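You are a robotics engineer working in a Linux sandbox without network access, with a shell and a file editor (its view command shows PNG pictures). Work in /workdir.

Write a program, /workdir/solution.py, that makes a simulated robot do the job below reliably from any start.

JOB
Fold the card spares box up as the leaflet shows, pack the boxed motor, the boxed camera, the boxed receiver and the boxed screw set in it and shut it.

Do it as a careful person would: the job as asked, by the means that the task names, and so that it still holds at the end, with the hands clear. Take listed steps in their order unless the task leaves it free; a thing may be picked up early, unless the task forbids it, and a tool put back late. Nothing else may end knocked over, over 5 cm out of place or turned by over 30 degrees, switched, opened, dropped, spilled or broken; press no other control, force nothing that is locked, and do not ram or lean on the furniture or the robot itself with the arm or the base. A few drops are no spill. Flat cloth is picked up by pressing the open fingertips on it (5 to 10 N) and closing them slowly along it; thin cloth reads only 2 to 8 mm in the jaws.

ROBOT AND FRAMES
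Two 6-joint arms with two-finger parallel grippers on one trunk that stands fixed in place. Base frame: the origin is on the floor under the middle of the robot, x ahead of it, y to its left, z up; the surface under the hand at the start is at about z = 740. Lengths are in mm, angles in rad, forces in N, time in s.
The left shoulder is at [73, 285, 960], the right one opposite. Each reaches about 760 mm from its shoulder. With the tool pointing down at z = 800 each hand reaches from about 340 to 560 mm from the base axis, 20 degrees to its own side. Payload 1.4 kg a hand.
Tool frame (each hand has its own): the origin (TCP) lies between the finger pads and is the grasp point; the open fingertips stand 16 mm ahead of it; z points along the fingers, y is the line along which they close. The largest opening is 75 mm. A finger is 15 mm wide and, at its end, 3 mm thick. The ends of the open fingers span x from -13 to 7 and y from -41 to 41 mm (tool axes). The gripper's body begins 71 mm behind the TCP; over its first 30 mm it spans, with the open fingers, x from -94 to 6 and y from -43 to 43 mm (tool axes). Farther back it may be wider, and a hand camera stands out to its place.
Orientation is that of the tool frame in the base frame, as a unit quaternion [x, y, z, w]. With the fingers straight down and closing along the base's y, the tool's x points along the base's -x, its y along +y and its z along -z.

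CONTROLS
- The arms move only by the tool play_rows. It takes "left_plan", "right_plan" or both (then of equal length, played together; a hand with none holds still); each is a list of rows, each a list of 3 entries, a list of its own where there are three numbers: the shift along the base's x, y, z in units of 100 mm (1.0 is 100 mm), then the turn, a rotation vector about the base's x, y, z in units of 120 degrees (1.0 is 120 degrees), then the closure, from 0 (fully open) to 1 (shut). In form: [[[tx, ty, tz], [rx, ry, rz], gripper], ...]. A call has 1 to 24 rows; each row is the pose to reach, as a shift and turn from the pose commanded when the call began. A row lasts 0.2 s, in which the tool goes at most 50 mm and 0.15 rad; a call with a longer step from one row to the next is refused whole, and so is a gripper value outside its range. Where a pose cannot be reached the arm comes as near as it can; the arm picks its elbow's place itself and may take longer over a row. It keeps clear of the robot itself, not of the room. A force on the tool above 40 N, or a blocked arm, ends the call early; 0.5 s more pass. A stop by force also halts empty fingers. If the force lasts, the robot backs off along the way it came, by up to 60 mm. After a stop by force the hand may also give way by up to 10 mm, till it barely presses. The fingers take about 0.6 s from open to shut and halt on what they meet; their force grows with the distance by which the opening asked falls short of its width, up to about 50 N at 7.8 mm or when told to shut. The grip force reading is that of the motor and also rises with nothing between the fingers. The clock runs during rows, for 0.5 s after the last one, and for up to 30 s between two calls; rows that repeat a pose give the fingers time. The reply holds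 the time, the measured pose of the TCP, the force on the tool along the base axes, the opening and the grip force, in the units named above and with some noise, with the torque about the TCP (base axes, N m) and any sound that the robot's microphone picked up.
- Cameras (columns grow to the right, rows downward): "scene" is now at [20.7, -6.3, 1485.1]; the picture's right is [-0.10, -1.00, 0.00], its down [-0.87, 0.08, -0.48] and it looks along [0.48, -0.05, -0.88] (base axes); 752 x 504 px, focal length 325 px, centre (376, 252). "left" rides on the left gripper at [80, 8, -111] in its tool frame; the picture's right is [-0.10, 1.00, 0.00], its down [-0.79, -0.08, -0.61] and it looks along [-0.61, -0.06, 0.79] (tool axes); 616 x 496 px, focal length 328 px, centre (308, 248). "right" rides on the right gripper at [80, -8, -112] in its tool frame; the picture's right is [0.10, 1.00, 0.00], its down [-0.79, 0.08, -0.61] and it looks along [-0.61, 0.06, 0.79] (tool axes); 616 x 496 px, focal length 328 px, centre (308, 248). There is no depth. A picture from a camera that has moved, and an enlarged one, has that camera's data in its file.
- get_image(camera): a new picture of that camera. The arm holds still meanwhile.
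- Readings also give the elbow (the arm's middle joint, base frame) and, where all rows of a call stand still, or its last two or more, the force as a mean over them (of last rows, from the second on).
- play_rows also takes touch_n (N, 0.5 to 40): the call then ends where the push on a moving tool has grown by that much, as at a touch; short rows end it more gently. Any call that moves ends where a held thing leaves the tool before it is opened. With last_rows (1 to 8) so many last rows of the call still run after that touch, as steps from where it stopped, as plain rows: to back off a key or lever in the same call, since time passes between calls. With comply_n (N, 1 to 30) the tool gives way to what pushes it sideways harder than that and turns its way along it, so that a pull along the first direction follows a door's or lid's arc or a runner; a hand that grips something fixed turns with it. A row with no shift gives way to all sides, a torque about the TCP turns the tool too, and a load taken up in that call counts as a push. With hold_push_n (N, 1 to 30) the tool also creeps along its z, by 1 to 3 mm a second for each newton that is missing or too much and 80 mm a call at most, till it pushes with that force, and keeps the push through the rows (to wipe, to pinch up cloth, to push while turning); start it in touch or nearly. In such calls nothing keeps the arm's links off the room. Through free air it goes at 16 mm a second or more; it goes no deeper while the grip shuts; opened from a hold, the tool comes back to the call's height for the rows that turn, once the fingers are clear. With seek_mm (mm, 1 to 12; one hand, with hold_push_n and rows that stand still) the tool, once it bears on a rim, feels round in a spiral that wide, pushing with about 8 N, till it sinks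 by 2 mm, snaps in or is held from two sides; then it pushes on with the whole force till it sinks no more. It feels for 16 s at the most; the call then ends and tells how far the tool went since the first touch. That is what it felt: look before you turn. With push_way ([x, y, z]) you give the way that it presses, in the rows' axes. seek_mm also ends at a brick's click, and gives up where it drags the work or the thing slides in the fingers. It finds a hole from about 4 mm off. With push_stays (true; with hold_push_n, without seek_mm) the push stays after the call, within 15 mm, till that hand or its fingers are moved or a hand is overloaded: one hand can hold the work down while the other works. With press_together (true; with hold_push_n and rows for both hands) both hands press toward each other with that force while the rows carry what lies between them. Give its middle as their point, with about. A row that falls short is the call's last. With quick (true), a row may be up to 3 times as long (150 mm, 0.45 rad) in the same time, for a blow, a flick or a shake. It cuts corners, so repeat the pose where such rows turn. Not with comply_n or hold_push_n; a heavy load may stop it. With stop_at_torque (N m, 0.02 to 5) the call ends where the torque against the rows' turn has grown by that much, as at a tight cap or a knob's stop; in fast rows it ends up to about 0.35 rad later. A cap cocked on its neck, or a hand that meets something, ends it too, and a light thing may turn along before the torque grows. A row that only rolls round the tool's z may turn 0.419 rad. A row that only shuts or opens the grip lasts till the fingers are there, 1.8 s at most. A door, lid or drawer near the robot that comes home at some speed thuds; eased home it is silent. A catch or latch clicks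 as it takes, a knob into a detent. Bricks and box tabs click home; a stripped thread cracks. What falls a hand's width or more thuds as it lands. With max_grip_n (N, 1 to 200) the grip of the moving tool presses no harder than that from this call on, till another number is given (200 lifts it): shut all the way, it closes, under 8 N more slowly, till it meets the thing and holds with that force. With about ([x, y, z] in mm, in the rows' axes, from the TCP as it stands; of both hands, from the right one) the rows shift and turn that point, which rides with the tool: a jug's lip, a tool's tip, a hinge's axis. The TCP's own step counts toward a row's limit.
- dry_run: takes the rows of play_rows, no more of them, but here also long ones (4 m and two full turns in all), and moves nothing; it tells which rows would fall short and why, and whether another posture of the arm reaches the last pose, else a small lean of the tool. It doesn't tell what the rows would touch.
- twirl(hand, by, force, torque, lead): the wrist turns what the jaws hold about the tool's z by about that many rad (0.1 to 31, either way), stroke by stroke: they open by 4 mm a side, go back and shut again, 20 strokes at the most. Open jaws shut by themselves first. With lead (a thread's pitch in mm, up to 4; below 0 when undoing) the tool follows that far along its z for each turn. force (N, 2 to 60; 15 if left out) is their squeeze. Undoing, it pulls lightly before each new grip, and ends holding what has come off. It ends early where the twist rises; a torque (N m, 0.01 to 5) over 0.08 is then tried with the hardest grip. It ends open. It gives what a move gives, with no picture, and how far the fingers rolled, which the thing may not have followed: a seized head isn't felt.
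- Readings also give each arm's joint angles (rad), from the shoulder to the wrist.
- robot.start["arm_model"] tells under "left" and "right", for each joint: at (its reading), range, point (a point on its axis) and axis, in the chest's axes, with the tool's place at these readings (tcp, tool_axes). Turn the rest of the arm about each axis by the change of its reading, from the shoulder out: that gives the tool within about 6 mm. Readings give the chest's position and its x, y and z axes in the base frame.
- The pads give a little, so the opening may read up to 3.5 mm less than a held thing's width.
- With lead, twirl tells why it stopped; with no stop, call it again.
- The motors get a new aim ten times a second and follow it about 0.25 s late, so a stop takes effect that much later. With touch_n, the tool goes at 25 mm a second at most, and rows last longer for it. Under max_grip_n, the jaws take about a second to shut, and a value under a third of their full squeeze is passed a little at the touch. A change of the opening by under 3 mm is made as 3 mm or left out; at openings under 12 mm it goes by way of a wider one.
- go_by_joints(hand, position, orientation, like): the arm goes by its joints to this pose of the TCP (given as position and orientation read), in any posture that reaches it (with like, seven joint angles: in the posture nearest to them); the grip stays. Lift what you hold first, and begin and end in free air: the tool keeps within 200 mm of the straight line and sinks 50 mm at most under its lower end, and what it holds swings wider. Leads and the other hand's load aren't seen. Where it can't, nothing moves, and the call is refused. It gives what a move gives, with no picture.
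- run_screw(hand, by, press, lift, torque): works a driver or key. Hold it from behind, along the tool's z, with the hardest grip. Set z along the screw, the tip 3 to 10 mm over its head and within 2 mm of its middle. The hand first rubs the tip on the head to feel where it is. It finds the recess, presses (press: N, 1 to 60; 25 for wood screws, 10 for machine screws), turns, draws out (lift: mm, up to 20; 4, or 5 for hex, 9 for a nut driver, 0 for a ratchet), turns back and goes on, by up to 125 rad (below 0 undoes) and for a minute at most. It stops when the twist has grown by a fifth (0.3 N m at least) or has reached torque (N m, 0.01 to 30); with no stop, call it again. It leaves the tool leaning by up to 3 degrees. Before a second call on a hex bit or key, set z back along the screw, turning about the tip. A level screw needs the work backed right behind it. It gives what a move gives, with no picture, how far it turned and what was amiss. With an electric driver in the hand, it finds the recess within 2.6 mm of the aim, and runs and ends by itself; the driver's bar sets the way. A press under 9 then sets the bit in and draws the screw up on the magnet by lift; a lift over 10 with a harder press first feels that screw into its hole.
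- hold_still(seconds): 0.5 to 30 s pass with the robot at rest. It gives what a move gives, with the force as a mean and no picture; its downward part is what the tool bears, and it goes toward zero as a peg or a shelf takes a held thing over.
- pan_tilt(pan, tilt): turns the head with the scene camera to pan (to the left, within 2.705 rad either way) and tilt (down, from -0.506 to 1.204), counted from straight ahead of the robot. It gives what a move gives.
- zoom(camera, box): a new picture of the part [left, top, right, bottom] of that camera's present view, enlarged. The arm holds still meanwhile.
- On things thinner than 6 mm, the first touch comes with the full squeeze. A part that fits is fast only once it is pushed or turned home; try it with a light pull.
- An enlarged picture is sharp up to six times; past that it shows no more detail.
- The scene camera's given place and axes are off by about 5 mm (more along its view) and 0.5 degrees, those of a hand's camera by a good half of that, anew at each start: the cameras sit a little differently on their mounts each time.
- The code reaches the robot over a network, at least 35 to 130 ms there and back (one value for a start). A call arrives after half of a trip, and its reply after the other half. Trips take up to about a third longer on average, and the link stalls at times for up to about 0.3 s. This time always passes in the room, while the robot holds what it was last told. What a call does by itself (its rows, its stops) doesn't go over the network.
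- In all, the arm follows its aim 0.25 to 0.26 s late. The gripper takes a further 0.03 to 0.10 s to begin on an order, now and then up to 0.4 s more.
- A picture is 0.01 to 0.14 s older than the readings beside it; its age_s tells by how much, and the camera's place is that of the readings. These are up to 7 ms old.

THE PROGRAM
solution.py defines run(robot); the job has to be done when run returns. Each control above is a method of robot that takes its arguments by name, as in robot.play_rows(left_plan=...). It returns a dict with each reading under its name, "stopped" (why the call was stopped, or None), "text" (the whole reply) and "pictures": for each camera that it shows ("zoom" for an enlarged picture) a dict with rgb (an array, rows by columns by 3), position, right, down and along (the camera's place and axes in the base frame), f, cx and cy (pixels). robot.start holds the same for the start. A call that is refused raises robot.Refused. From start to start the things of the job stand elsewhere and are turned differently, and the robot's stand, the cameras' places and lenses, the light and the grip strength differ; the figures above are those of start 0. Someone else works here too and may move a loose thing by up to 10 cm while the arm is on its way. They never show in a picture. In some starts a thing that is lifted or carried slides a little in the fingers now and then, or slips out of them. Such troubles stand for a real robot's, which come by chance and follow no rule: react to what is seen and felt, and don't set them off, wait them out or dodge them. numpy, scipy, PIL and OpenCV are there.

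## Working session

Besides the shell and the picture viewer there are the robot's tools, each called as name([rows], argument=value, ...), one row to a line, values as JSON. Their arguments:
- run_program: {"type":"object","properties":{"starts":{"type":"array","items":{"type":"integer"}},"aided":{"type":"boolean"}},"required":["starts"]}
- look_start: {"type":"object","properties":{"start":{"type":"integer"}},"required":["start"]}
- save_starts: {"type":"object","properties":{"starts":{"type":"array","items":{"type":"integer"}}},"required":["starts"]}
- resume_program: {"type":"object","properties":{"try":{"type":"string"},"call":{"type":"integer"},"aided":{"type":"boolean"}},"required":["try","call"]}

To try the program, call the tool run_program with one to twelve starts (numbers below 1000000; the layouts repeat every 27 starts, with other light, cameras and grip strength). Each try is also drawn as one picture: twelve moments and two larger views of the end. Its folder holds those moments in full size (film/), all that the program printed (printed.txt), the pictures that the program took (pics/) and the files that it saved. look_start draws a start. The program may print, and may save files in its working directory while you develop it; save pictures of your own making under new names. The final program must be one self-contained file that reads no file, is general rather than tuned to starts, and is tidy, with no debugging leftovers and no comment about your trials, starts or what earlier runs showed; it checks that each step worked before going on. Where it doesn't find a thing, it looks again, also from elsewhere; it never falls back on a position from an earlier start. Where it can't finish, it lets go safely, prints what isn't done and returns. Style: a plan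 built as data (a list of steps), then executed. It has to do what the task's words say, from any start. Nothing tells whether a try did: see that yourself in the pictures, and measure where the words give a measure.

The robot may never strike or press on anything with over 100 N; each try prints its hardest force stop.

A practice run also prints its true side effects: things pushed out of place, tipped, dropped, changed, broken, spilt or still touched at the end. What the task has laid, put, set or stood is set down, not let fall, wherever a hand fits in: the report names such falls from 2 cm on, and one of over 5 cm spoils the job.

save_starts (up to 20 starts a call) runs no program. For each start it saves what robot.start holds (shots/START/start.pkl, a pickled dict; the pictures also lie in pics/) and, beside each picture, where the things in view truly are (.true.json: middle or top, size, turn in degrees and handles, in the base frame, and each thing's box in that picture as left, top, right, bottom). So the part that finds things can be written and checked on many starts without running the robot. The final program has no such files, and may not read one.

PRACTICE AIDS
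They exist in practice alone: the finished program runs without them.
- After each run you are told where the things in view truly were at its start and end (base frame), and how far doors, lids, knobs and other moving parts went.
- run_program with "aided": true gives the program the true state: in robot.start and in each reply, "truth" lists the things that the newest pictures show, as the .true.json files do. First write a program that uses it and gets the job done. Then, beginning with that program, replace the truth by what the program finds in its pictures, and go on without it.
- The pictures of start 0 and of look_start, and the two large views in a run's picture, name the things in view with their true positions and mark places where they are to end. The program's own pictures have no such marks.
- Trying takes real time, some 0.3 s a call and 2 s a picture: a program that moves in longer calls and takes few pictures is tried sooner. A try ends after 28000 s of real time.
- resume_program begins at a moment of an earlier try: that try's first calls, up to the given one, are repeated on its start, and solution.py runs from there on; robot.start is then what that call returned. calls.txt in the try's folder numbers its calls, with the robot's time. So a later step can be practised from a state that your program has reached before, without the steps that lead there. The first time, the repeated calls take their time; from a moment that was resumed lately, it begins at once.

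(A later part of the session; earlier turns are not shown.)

```bash
cd /workdir; cat src/30_vision.py src/40_calib.py src/50_fold.py
```

```text
# ---------------------------------------------------------------- seeing the flat blank

HALF_OUTLINE = [
    (303, 76.3), (265.5, 87.6), (265.5, 93.2), (259, 93.2), (245, 129.8), (169.3, 129.8), (152, 120.8),
    (139, 111), (130, 100), (128, 93.2), (122.7, 93.2), (122.7, 97.2), (73.3, 97.2), (73.3, 100.2),
    (126.2, 100.2), (126.2, 130.3), (106.5, 140.3), (73.3, 140.3), (73.3, 142.1), (-73.3, 142.1),
    (-73.3, 140.3), (-112.5, 140.3), (-132.7, 130.3), (-132.7, 100.2), (-73.3, 100.2), (-73.3, 98.3),
    (-123, 98.3), (-123, 94.4), (-172.4, 91.4), (-172.4, 71), (-175.4, 69.5), (-175.4, 37.5), (-172.4, 36)]
OUTLINE = np.array(HALF_OUTLINE + [(u, -v) for u, v in HALF_OUTLINE[::-1]])


class Camera:
    """A picture with the pinhole that took it; the columns of R are right, down and along."""

    def __init__(self, rgb, p, R, f, centre):
        self.rgb, self.p, self.R, self.f, self.centre = rgb, p, R, f, centre

    @classmethod
    def of(cls, picture):
        axes = np.column_stack([picture["right"], picture["down"], picture["along"]])
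        return cls(np.asarray(picture["rgb"]), np.array(picture["position"], float), expm(logm(axes)),
                   float(picture["f"]), vec(picture["cx"], picture["cy"]))

    def placed(self, p, R):
        return Camera(self.rgb, p, R, self.f, self.centre)

    def nudged(self, x):
        return self.placed(self.p + x[3:], expm(x[:3]) @ self.R)

    def project(self, points):
        local = (points - self.p) @ self.R
        return self.centre + self.f * local[..., :2] / np.maximum(local[..., 2:], 1.0)

    def plan_view(self, image, corner, size, scale, z):
        """The image as seen from above on the level z; rows run along x, columns along y."""
        x, y = np.meshgrid(*(c + np.arange(0, s, scale) for c, s in zip(corner, size)), indexing="ij")
        pixels = self.project(np.stack([x, y, np.full(x.shape, z)], -1)).astype(np.float32) - 0.5
        return cv2.remap(image, pixels[..., 0], pixels[..., 1], cv2.INTER_LINEAR, borderMode=cv2.BORDER_REPLICATE)

    def blocked(self):
        """Where the picture shows the black hands, with a margin."""
        value = cv2.blur(self.rgb.max(2), (3, 3))
        dark = (value < 0.36 * np.percentile(value, 97)).astype(np.uint8)
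        return cv2.dilate(cv2.morphologyEx(dark, cv2.MORPH_OPEN, np.ones((7, 7))), np.ones((9, 9)))


def sample(image, pixels, order=1, outside=0.0):
    return map_coordinates(image, [pixels[..., 1] - 0.5, pixels[..., 0] - 0.5], order=order, cval=outside)


def outline_points(middle, angle):
    """Points along the flat blank's rim, their outward normals, and which of them face a slit."""
    points, normals = [], []
    for a, b in zip(OUTLINE, np.roll(OUTLINE, -1, 0)):
        length = norm(b - a)
        along = (b - a) / length
        for t in np.linspace(1.5, length - 1.5, int(length / 3) if length > 8 else 0):
            points.append([*(a + t * along), CARD])
            normals.append([along[1], -along[0], 0])
    points, normals = np.array(points), np.array(normals)
    slit = (np.abs(np.abs(points[:, 1]) - 99) < 2.5) & (np.abs(normals[:, 1]) > 0.99)
    return points @ rz(angle).T + vec(*middle, TABLE), normals @ rz(angle).T, slit


def image_normals(camera, points, tangents, outward):
    pixels = camera.project(points)
    t = camera.project(points + tangents) - pixels
    n = np.stack([t[:, 1], -t[:, 0]], 1) / np.maximum(np.linalg.norm(t, axis=1), 1e-9)[:, None]
    return pixels, n * np.sign(np.sum(n * (camera.project(points + outward) - pixels), 1))[:, None]


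def find_edges(image, blocked, pixels, normals, reach, least):
    """Offset along each normal to the steepest fall in brightness, and whether there is one."""
    steps = np.arange(-reach, reach + 0.1, 0.5)
    spots = pixels[:, None] + normals[:, None] * steps[None, :, None]
    fall = -np.gradient(sample(image, spots), axis=1) * (1 - sample(blocked, spots, 0, 1))
    fall[:, [0, -1]] = 0
    row, best = np.arange(len(pixels)), np.clip(fall.argmax(1), 1, len(steps) - 2)
    a, b, c = fall[row, best - 1], fall[row, best], fall[row, best + 1]
    offset = steps[best] + 0.25 * np.clip((a - c) / (a - 2 * b + c - 1e-9), -2, 2)
    return offset, (b > least) & (a > 0) & (c > 0)


def robust_step(jacobian, offsets, prior, wide, narrow):
    """Least squares that gives outliers less and less say; also the information matrix."""
    x = np.zeros(jacobian.shape[1])
    for scale in np.geomspace(wide, narrow, 8):
        weight = (1 + ((offsets - jacobian @ x) / scale) ** 2) ** -1.5
        information = jacobian.T @ (jacobian * weight[:, None]) + prior
        x = np.linalg.solve(information, jacobian.T @ (weight * offsets))
    return x, information


def log_blue(camera, blur):
    return cv2.GaussianBlur(np.log(camera.rgb[..., 2].astype(np.float32) + 15), (0, 0), blur)


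def search_blank(camera):
    """Rough middle and heading of the flat blank in a picture of the scene camera."""
    scale, corner, half = 3.0, vec(-120, -560), 112
    view = camera.plan_view(log_blue(camera, 1.0), corner, (1110, 1350), scale, TABLE + CARD)
    view = np.clip(view, np.percentile(view, 99) - 0.75, None)
    best = (-np.inf, None, None)
    for angle in rad(np.arange(-60, 61, 2.5)):
        inside = np.zeros((2 * half + 1, 2 * half + 1), np.float32)
        polygon = OUTLINE @ rz(angle)[:2, :2].T / scale + half
        cv2.fillPoly(inside, [np.round(polygon[:, ::-1]).astype(np.int32)], 1)
        template = inside - cv2.GaussianBlur(inside, (0, 0), 4)
        _, score, _, (col, row) = cv2.minMaxLoc(cv2.matchTemplate(view, template, cv2.TM_CCORR))
        if score > best[0]:
            best = (score, corner + scale * vec(row + half, col + half), angle)
    return best[1:]


def search_camera(camera, pivot, middle, angle):
    """Rough pose of a hand camera that may be turned by some degrees about the fingertips."""
    points, normals, slit = outline_points(middle, angle)
    points, normals = points[~slit][::3], normals[~slit][::3]
    image, blocked = log_blue(camera, 1.5), camera.blocked()
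    random = np.random.default_rng(0)
    mean, spread = np.zeros(6), np.diag(np.r_[rad([4.5, 4.5, 3]), 8, 8, 6] ** 2)

    def candidate(x):
        return camera.placed(pivot + expm(x[:3]) @ (camera.p - pivot) + x[3:], expm(x[:3]) @ camera.R)

    for gap in (14, 10, 7, 5, 3.5):
        pairs = np.array([points - gap * normals, points + gap * normals])
        tried = random.multivariate_normal(mean, spread, 1200)
        pixels = np.array([candidate(x).project(pairs) for x in tried])
        value, seen = sample(image, pixels, 0), sample(blocked, pixels, 0, 1).max(1) == 0
        score = np.sum(seen * (np.clip(value[:, 0] - value[:, 1], 0, 0.35) - 0.1), 1)
        elite = tried[np.argsort(-score)[:40]]
        mean, spread = elite.mean(0), 1.5 * np.cov(elite.T)
    return candidate(mean)


def fit_camera(camera, middle, angle, reaches=(14, 9, 6, 4, 3, 3)):
    """Camera pose that lays the blank's rim on its edges, its covariance and the count of hits."""
    points, normals, slit = outline_points(middle, angle)
    tangents, blocked = np.cross(Z, normals), camera.blocked()
    coarse = log_blue(camera, 2.0)
    fine = cv2.GaussianBlur(camera.rgb[..., 2].astype(np.float32), (0, 0), 0.7)
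    probes = np.diag([1e-4] * 3 + [1e-2] * 3)
    for reach in reaches:
        pixels, n = image_normals(camera, points, tangents, normals)
        if reach > 6:
            offsets, found = find_edges(coarse, blocked, pixels, n, reach, 0.015)
            found &= ~slit
        else:
            offsets, found = find_edges(fine, blocked, pixels, n, reach, 4.0)
        jacobian = np.stack([np.sum((camera.nudged(d).project(points) - pixels) * n, 1) / d.sum() for d in probes], 1)
        x, information = robust_step(jacobian[found], offsets[found], np.diag([1.0] * 3 + [1e-3] * 3),
                                     reach / 2, max(reach / 15, 0.4))
        camera = camera.nudged(x)
    hits = int(np.sum(np.abs(offsets - jacobian @ x)[found] < 0.6))
    return camera, np.linalg.inv(information), hits


# ---------------------------------------------------------------- finding the blank, calibrating the arms

# Wrist pitch, swing and roll (degrees) of the views from which a hand looks at the blank.
CALIBRATION_VIEWS = [(85, 0, 0), (75, 25, 60), (55, -15, 100), (95, -25, 45), (60, 0, 0), (95, 25, -45),
                     (55, 15, -100), (75, -25, -60), (90, 0, -90), (70, 20, 0), (90, 0, 90), (70, -20, 0)]


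def rest_pose(hand):
    return vec(300, 345 * SIDE[hand], 985), ry(rad(-12)) @ DOWN, 0.0


def park(rig, hands=HANDS):
    rig.travel({hand: rest_pose(hand) for hand in hands})


def blank_corners(middle, angle, margin=25):
    grown = OUTLINE + margin * np.sign(OUTLINE)
    return np.c_[grown, np.zeros(len(grown))] @ rz(angle).T + vec(*middle, TABLE)


def find_blank(rig):
    """Middle and heading of the flat blank; levels the scene camera on it."""
    wide = rig.overview([(x, y, TABLE) for x in (120, 820) for y in (-250, 500)])
    middle, angle = search_blank(wide)
    close = rig.overview(blank_corners(middle, angle))
    fitted, _, hits = fit_camera(close, middle, angle)
    if hits < 250:
        return None
    rig.scene = rig.scene.placed(fitted.p, fitted.R)
    return middle, angle


def viewpoint(arm, target, pitch, swing, roll):
    """A pose with these wrist angles from which the hand camera sees target, or None."""
    toward = unit((target - arm.base) * vec(1, 1, 0))
    R = rz(np.arctan2(toward[1], toward[0])) @ ry(rad(pitch)) @ rz(rad(swing)) @ rx(rad(roll)) @ TOOL_AT_ZERO
    sight = R @ arm.mount[1] @ unit([0, -0.22, 1])
    offset = R @ (arm.mount[0] - TCP_TO_TIP)
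    if sight[2] > -0.35:
        return None
    tip = target - sight * (105 + offset[2]) / -sight[2] - offset
    for retreat in range(0, 200, 15):
        if slack(arm.joints(tip - retreat * toward, R)) > 0.15:
            return tip - retreat * toward, R, 0.0
    return None


def fit_arm(arm, views):
    """Adapt the arm's errors to views of (joint readings, camera pose, covariance); their misfits."""
    whiteners = []
    for q, p, _, covariance in views:
        _, _, points, axes = chain(arm.hand, q)
        play = np.c_[axes, np.cross(axes, p - points)].T * rad([0.1, 0.04, 0.05, 0.1, 0.1, 0.1])
        floor = np.diag(np.r_[rad([0.05] * 3), 0.2, 0.2, 0.2] ** 2)
        whiteners.append(np.linalg.inv(np.linalg.cholesky(covariance + play @ play.T + floor)))

    def misfits(x):
        rows = []
        for (q, p, R, _), whitener in zip(views, whiteners):
            lens_p, lens_R = arm.lens(q, arm.ERROR_MEAN + x * arm.ERROR_SPREAD)
            rows.append(whitener @ np.r_[logm(lens_R @ R.T), lens_p - p])
        return np.array(rows)

    x = (arm.error - arm.ERROR_MEAN) / arm.ERROR_SPREAD
    x = least_squares(lambda x: np.r_[misfits(x).ravel(), x], x, loss="soft_l1", f_scale=2.0, max_nfev=15).x
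    arm.error = arm.ERROR_MEAN + x * arm.ERROR_SPREAD
    return np.sqrt(np.mean(misfits(x) ** 2, 1))


def calibrate(rig, hand, middle, angle):
    """Look at the flat blank from several sides to learn where the fingertips truly are."""
    arm, views = rig.arm[hand], []
    target = vec(*middle, TABLE) + rz(angle) @ vec(10, 0, 0)
    for angles in CALIBRATION_VIEWS:
        pose = viewpoint(arm, target, *angles)
        if pose is None:
            continue
        rig.travel({hand: pose})
        camera = rig.look(hand)
        if len(views) < 2:
            camera = search_camera(camera, arm.pose()[0], middle, angle)
        camera, covariance, hits = fit_camera(camera, middle, angle)
        dbg("view", hand, angles, hits, "lag", arm.pose()[0] - pose[0], deg(arm.q - arm.goal))
        if hits > 110 and np.sqrt(covariance.diagonal()[3:].max()) < 3:
            views.append((arm.q, camera.p, camera.R, covariance))
            misfit = fit_arm(arm, views)
            if len(views) >= 8:
                break
    park(rig, [hand])
    if len(views) < 5 or np.median(misfit) > 2.5:
        raise Failed("the %s hand's camera could not be set against the blank" % hand)
    dbg(hand, "misfit", misfit, "err", deg(arm.error[:9]), arm.error[9:12], arm.error[15:18], "band", deg(arm.band), deg(arm.bias))




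# ---------------------------------------------------------------- basic moves

SAFE_HEIGHT = TABLE + 120
FINGER_EDGE = 6.0


def contact(point, R, offset, opening, push=NO_PUSH):
    """The pose that brings the spot at offset (tool axes, from between the fingertips) to point."""
    return point - R @ np.array(offset, float), R, opening, np.array(push, float)


def lifted(pose, height):
    return pose[0] + height * Z, pose[1], pose[2]


def drawn_back(pose, distance):
    return pose[0] - distance * pose[1][:, 2], pose[1], pose[2]


def pushing(pose, push):
    return pose[0], pose[1], pose[2], np.array(push, float)


def standing(arm, point, side=None, lean=0.0, camera=None):
    """Fingers down, the hand leaning by lean degrees toward side, and toward its shoulder as far as the reach asks.

    The camera faces the shoulder, or as nearly the given way as the wrist allows.
    """
    home = (arm.base - point) * vec(1, 1, 0)
    slope = np.tan(rad(lean)) * unit(home if side is None else side)
    slope = slope + unit(home) * max(0.0, np.tan(rad(np.clip((norm(home) - 400) / 5.5, 0, 45))) - slope @ unit(home))
    turn = 0.0 if camera is None else np.arctan2(np.cross(home, camera)[2], home @ camera)
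    return frame(-Z - slope, rz(np.clip(turn, -rad(98), rad(98))) @ home)


def approach(rig, goals, height=SAFE_HEIGHT):
    """Go up, across, and down to poses in free air."""
    rig.move({hand: [lifted(rig.goal(hand), max(0.0, height - rig.goal(hand)[0][2]))] for hand in goals}, 120)
    rig.travel({hand: lifted(pose, max(0.0, height - pose[0][2])) for hand, pose in goals.items()})
    rig.travel(goals)


def press_down(rig, poses, force):
    approach(rig, {hand: lifted(pose, 20) for hand, pose in poses.items()})
    rig.move({hand: [pose] + [pushing(pose, -share * force * Z) for share in np.linspace(0.15, 1, 7)]
              for hand, pose in poses.items()}, 30)


def let_up(rig, hands, height=30.0):
    poses = {hand: rig.goal(hand) for hand in hands}
    rig.move({hand: [pose[:3], lifted(pose, height)] for hand, pose in poses.items()}, 50)


def hold_pose(box, hand, u, v, lean=22.0, turn=0.0):
    """Both open fingertips on the card, one behind the other, the hand leaning to its own side."""
    s = SIDE[hand]
    R = box.R @ rz(s * rad(turn)) @ rx(-s * rad(lean)) @ frame(-Z, s * Y)
    return contact(box.at(u, v, CARD), R, (FINGER_EDGE, 0, 0), FULL_OPENING)


def turned_about(pose, pivot, turn):
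    return pivot + expm(turn) @ (pose[0] - pivot), expm(turn) @ pose[1], *pose[2:]


# ---------------------------------------------------------------- folding

def slide_blank(work, middle, heading):
    rig, box = work.rig, work.box

    def poses(t):
        there = box.moved(box.middle + t * (middle - box.middle), box.heading + t * (heading - box.heading))
        points = {hand: there.at(40, 112 * SIDE[hand], CARD) for hand in HANDS}
        return {hand: contact(p, standing(rig.arm[hand], p, lean=12), (FINGER_EDGE, 0, 0), 3.0) for hand, p in points.items()}

    press_down(rig, poses(0), 8)
    rig.move({hand: [pushing(poses(t)[hand], 3.5 * unit(poses(t + 0.01)[hand][0] - poses(t)[hand][0]) - 8 * Z)
                     for t in np.linspace(0, 1, 8)] for hand in HANDS}, 50)
    let_up(rig, HANDS)
    park(rig)
    work.box = box.moved(middle, heading)


def prise_sides(work):
    """Get the left fingers under the left side, then bend both sides far enough that they stay off the table."""
    rig, box = work.rig, work.box
    first, second = (FINGER_EDGE, -39, 0), (FINGER_EDGE, 39, 0)

    def fingers(point, offset, lean, yaw=0, roll=0, push=(0, 0, 0)):
        R = box.R @ rz(rad(yaw)) @ ry(rad(roll)) @ rx(-rad(lean)) @ frame(-Z, -Y)
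        return contact(box.at(*point), R, offset, FULL_OPENING, box.R @ vec(*push))

    press_down(rig, {"right": hold_pose(box, "right", 35, -115, 25)}, 24)
    approach(rig, {"left": fingers((60, 150, 15), first, -10, -8)})
    push = (0, -6, 0)
    rig.move({"left": [
        fingers((60, 149, 0), first, -10, -8),
        fingers((60, 149, 0), first, -10, -8, 0, (0, 0, -2)),
        fingers((60, 142, 0), first, -10, -8, 0, (0, -2, -2)),
        fingers((60, 142, 0), first, -10, -8, 0, (0, -6, -2)),
        fingers((60, 142, 21), first, -10, -8, 0, push),
        fingers((60, 142, 21), first, -10, -8, -12, push),
        fingers((60, 142, 21), first, -10, 0, -12, push),
        fingers((-18, 142, 5), second, -10, 5, -12, push),
        fingers((-18, 141, 22), (FINGER_EDGE, 39, -17), 0, 5, 0, (0, -4, 0)),
        fingers((-18, 141, 22), (FINGER_EDGE, 39, -17), 35, 0, 0, (0, -3, 0))]}, 20)

    def arc(angle, force):
        a = rad(angle)
        point = (60, -96.5 + 238.6 * np.cos(a), 238.6 * np.sin(a))
        return fingers(point, (FINGER_EDGE, -39, -min(30, 2 * angle + 8)), np.interp(angle, (30, 68), (35, 15)),
                       -0.25 * (angle - 6), 0, (0, -force * np.sin(a) - 0.5, force * np.cos(a)))

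    rig.move({"left": [arc(a, min(1.4, a / 15)) for a in (6, 12, 20, 30, 40, 50, 60, 68)]}, 80, rest=2)
    rig.move({"left": [arc(a, max(0, a - 35) / 25) for a in (60, 50, 42, 30, 18)]}, 80)
    rig.move({"left": [drawn_back(rig.goal("left"), 60)]})

    def raised(tilt, slope, radius, opening):
        a, b = rad(tilt), rad(slope)
        tip = box.at(20, -96.5 + 193 * np.cos(a) + radius * np.cos(b), HINGE_LEVEL + 193 * np.sin(a) + radius * np.sin(b))
        return tip, box.folded("left side", slope).pinch("left side", 0, 0, -28, -1)[1], opening

    rig.travel({"left": raised(15, 32, 75, 60.0)})
    rig.move({"left": [raised(15, 32, 20, 60.0)]}, 60)
    rig.move({"left": [raised(15, 32, 20, 0.0)]}, rest=4)
    let_up(rig, ["right"], 60)
    park(rig, ["right"])
    rig.move({"left": [raised(tilt, slope, 20, 0.0) for tilt, slope in ((15, 38), (8, 45), (0, 55))]}, 60)
    work.see("laid", False)


def swing(work, hand, panel, grip, angles, down=3.0):
    """Turn a pinched panel about its crease through these angles."""
    steps = np.concatenate([np.linspace(a, b, 2 + int(abs(b - a) / 10)) for a, b in zip(angles, angles[1:])])
    work.rig.move({hand: [(*work.box.folded(panel, a).pinch(panel, *grip), 0.0, -down * Z) for a in steps]}, 60, rest=2)


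def take_hold(work, hand, panel, grip, angle, opening=30.0):
    rig = work.rig
    pose = (*work.box.folded(panel, angle).pinch(panel, *grip), opening)
    approach(rig, {hand: drawn_back(pose, 45)})
    rig.move({hand: [pose]}, 50)
    rig.move({hand: [(*pose[:2], 0.0)]}, rest=4)


def scoop(work, hand, panel, grip, width, slope=40.0):
    """Pinch a panel that stands only a little off the table: the lower finger goes under, then the upper one shuts."""
    rig, box = work.rig, work.box
    along, _, skew, side = grip
    edge = box.pinch(panel, along, width, skew, side)[0] - 2.5 * Z
    _, out, _, normal = box.folded(panel, slope).crease(panel)
    R = box.folded(panel, slope).pinch(panel, *grip)[1]
    depth = min(width - grip[1], (edge[2] - TABLE - 3) / out[2])
    lower, away = edge - depth * out, unit(out * vec(1, 1, 0))

    def jaws(back, opening):
        return lower + back * away + opening / 2 * normal, R, opening

    approach(rig, {hand: jaws(depth + 14, 34.0)})
    rig.move({hand: [jaws(0, 34.0), jaws(0, 11.0)]}, 25, rest=3)
    grip = (along, width - depth, skew, side)
    rig.move({hand: [(*box.folded(panel, slope).pinch(panel, *grip), 0.0)]}, 20, rest=3)
    return grip


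def let_go(work, hand, opening=30.0, distance=50.0):
    rig = work.rig
    pose = (*rig.goal(hand)[:2], opening)
    rig.move({hand: [rig.goal(hand)[:3], pose]}, rest=2)
    rig.move({hand: [drawn_back(pose, distance), lifted(drawn_back(pose, distance), 45)]}, 80)


def crease_hard(work, hand, panel, grip, start, end=147):
    """Card springs back by nearly half, so bend it far over, twice."""
    for angles in ((start, end), (end, 100, end)):
        swing(work, hand, panel, grip, angles)
        work.rig.robot.hold_still(seconds=10)
    swing(work, hand, panel, grip, (end, 85), 1.0)
    let_go(work, hand, 36.0)
    work.box = work.box.folded(panel, 83)


def leading_spot(R, normal, depth, opening=0.0):
    """The spot of the fingers, up to depth from their tips, that meets a face first which they push along normal."""
    corners = np.array([(x, y * (opening / 2 + 3 + 0.12 * z), -z) for z in (0, depth) for x in (6, -6 - 0.93 * z)
                        for y in (-1, 1)], float)
    lead = corners @ R.T @ normal
    weight = np.exp((lead - lead.max()) / 2.5)
    spot = weight @ corners / weight.sum()
    return spot + R.T @ normal * (lead.max() - spot @ R.T @ normal)


def fold_ear(work, hand, end):
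    rig, box, s = work.rig, work.box, SIDE[hand]
    panel, ahead = "%s %s ear" % (hand, end), 1.0 if end == "back" else -1.0
    spot = box.at(-35 * ahead, -50 * s, CARD)
    holder = standing(rig.arm[OTHER[hand]], spot, box.R @ (-s * Y), 20)
    press_down(rig, {OTHER[hand]: contact(spot, holder, (0, 0, 0), 0.0)}, 18)
    facing = 1.0 if panel == "left front ear" else -1.0

    def pose(angle, force, gap=0.0):
        middle, out, axis, normal = box.folded(panel, angle).crease(panel)
        camera = facing * box.folded(panel, min(angle, 100)).crease(panel)[1]
        side = -box.folded(panel, min(angle, 120)).crease(panel)[3] * vec(1, 1, 0) if facing > 0 else box.R @ vec(0.15, s, 0)
        R = standing(rig.arm[hand], middle + 40 * out, side, 25, camera)
        height = np.interp(angle, (0, 50, 100), (9, 14, 28))
        spot = leading_spot(R, normal, 45 - height)
        tip = middle + np.interp(angle, (60, 110), (44, 38)) * out - (CARD / 2 + gap) * normal - R @ spot
        return tip + axis * (TABLE + height - tip[2]) / axis[2], R, 0.0, force * normal

    start = min(box.folds[panel], 60)
    approach(rig, {hand: pose(start, 0, 10)[:3]})
    rig.move({hand: [pose(a, 0.8 + a / 150) for a in np.linspace(start, 50, 5)]}, 40)
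    rig.move({hand: [pose(a, 0.8 + a / 150) for a in np.linspace(50, 145, 9)]}, 60, rest=3)
    work.see(panel, False)
    rig.move({hand: [pose(a, f, gap) for a, f, gap in ((120, 1.5, 0), (95, 0.5, 0), (70, 0, 6))]}, 80)
    let_up(rig, HANDS, 60)
    work.box = work.box.folded(panel, 72)


def rolled(box, front, top, inner):
    return box.folded("front wall", front).folded("wall top", top).folded("inner wall", inner)


def raise_front(work):
    """Tip the box by its right side, put a finger under the front flap, and push the flap up and over."""
    rig, box = work.rig, work.box
    grip, angle = (15, 26, 10, 1), box.folds["right side"]

    def pin(folds, spot, depth, lean, push):
        R = box.R @ rx(-rad(lean)) @ frame(-Z, -Y)
        point = rolled(box, *folds).at(*spot, 0, "inner wall")
        edge = (FINGER_EDGE * np.cos(rad(min(sum(folds), 90))), (3 + 0.12 * depth) * min(1, sum(folds) / 45), -depth)
        return contact(point, R, edge * vec(1, np.sign(R[:, 1] @ box.R[:, 0]), 1), 0.0, box.R @ vec(*push))

    take_hold(work, "right", "right side", grip, angle)
    held = rig.goal("right")
    rig.move({"right": [turned_about(held, box.at(270, 0, 0), box.R[:, 1] * rad(8))]}, 40)
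    under = pin((11, 4, 4), (-155, 92.5), 14, 38, (0, 0, 0))
    approach(rig, {"left": (under[0] + box.R @ vec(0, 35, 8), *under[1:])})
    rig.move({"left": [under]}, 40)
    work.see("under", False)
    rig.move({"right": [turned_about(held, box.at(270, 0, 0), box.R[:, 1] * rad(1))]}, 30)
    let_go(work, "right")
    work.see("rests", False)
    hold = hold_pose(box, "right", 10, -25, 27, 10)
    approach(rig, {"right": lifted(hold, 30)})
    rig.move({"right": [lifted(hold, 12)] + [pushing(hold, -20 * share * Z) for share in np.linspace(0, 1, 8)],
              "left": [under] + [pushing(under, box.R @ vec(0, -4, 2) * share) for share in np.linspace(0.3, 1, 8)]}, 30)
    work.see("held", False)
    rig.move({"left": [pin((20, 8, 8), (-155, 92.5), 18, 38, (1.5, -4, 5)),
                       pin((35, 10, 10), (-158, 92.5), 24, 38, (3.5, -3, 4))]}, 40)
    work.see("35", False)
    rig.move({"left": [pin((50, 10, 10), (-162, 92.5), 26, 38, (5, -1.5, 2.5)),
                       pin((70, 10, 10), (-162, 72), 0, 35, (5.5, 0, 0))]}, 40)
    work.see("70", False)
    rig.move({"left": [pin((88, 15, 15), (-162, 70), 0, 30, (8, 0, -3)),
                       pin((90, 30, 30), (-162, 70), 0, 25, (7, 0, -9))]}, 40, rest=3)
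    work.see("over", False)
    rig.move({"left": [pin((75, 35, 35), (-162, 70), 0, 25, (3, 0, -5)), pin((45, 20, 20), (-162, 70), 0, 25, (0, 0, 0)),
                       pin((30, 20, 20), (-175, 80), 0, 25, (0, 0, 0))]}, 60)
    let_up(rig, HANDS, 60)
    work.box = rolled(box, 45, 20, 20)


def straighten_sides(work):
    """Push both sides upright from outside."""
    rig, box = work.rig, work.box

    def finger(hand, angle, force):
        s, panel = SIDE[hand], hand + " side"
        point = box.folded(panel, angle).at(-10, 130 * s, 0, panel)
        R = standing(rig.arm[hand], point, box.R @ (s * Y), 30)
        normal = box.folded(panel, angle).crease(panel)[3]
        return contact(point, R, leading_spot(R, normal, 10), 0.0, force * normal)

    approach(rig, {hand: finger(hand, 55, 0)[:3] for hand in HANDS})
    rig.move({hand: [finger(hand, 80, 1), finger(hand, 95, 3)] for hand in HANDS}, 25, rest=12)
    work.see("upright", False)
    rig.move({hand: [finger(hand, 62, 0)] for hand in HANDS}, 30)
    let_up(rig, HANDS, 60)
    work.box = box.folded("left side", 85).folded("right side", 85)


def roll_front(work):
    """Push the inner wall over with one finger, squeeze it against the front wall, and press its tabs into the slots."""
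    rig, box = work.rig, work.box

    def finger(folds, opening, push, gap=0.0):
        R = box.R @ ry(-rad(4)) @ rx(-rad(33)) @ frame(-Z, Y)
        far, total = np.sign(R[:, 1] @ box.R[:, 0]), sum(folds)
        edge = np.interp(total, (60, 90), (1, 0))
        spot = (FINGER_EDGE, far * (opening / 2 + np.interp(total, (60, 90, 170, 190), (4.5, 3, 3, 0))), -13 * edge)
        point = rolled(box, *folds).at(-163 - 9.4 * edge, 25, -gap, "inner wall")
        return contact(point, R, spot, opening, box.R @ vec(push[0], 0, push[1]))

    start = [box.folds[panel] for panel in ("front wall", "wall top", "inner wall")]
    press_down(rig, {"right": hold_pose(box, "right", 45, -50, 30, 5)}, 20)
    approach(rig, {"left": finger(start, 50, (0, 0), 12)[:3]})
    rig.move({"left": [finger(start, 50, (0, 0)), finger((70, 2, 1), 50, (1, 0)), finger((88, 5, 3), 50, (2.5, 0)),
                       finger((91, 14, 8), 50, (6, -2))]}, 40, rest=1)
    work.see("113", False)
    rig.move({"left": [finger((91, 35, 9), 50, (4.2, -4.2)), finger((90, 55, 12), 50, (2.4, -5.6))]}, 30, rest=1)
    work.see("157", False)
    rig.move({"left": [finger((90, 70, 20), 50, (0.5, -7)), finger((90, 78, 35), 48, (-1, -6.5))]}, 30, rest=1)
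    work.see("203", False)
    rig.move({"left": [finger((90, 82, 50), 37, (-1, -5.5)), finger((90, 82, 65), 29, (-1, -4.5))]}, 25, rest=1)
    work.see("237", False)
    R = rig.goal("left")[1]
    rig.move({"left": [(box.at(-69, 21, 21), R, 29.0, -2 * Z)]}, 25)
    rig.move({"left": [(None, None, 0.0, -2 * Z)]}, rest=10, max_grip_n=12)
    work.see("squeezed", False)
    work.mark("squeezed")
    lock_front(work)


def on_wall_top(box, hand):
    s = SIDE[hand]
    return contact(box.at(-73, 57 * s, 49), box.R @ ry(-rad(12)) @ rx(-s * rad(14)) @ frame(-Z, -X), (0, 0, 0), 0.0)


def lock_front(work):
    rig, box = work.rig, work.box
    let_up(rig, ["right"], 60)
    tip, R = rig.arm["left"].pose()
    box = box.moved(box.middle + box.R[:2, 0] * ((tip - box.at(-73.4, 0, 0)) @ box.R[:, 0]), box.heading)
    top, held = on_wall_top(box, "right"), (tip, rig.goal("left")[1], 0.0)
    approach(rig, {"right": lifted(top, 15)})
    shares = np.linspace(0, 1, 8)
    rig.move({"right": [pushing(top, -20 * share * Z) for share in shares],
              "left": [pushing(held, -18 * share * Z) for share in shares]}, 30, rest=3)
    work.see("pressed", False)
    rig.move({"left": [held, (*held[:2], 24.0)]}, rest=3, max_grip_n=200)
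    work.see("opened", False)
    rig.move({"left": [drawn_back(rig.goal("left"), 55)]}, 80)
    press_down(rig, {"left": on_wall_top(box, "left")}, 22)
    work.see("both", False)
    rig.robot.hold_still(seconds=5)
    let_up(rig, HANDS, 50)
    work.box = rolled(box, 90, 90, 90)
```

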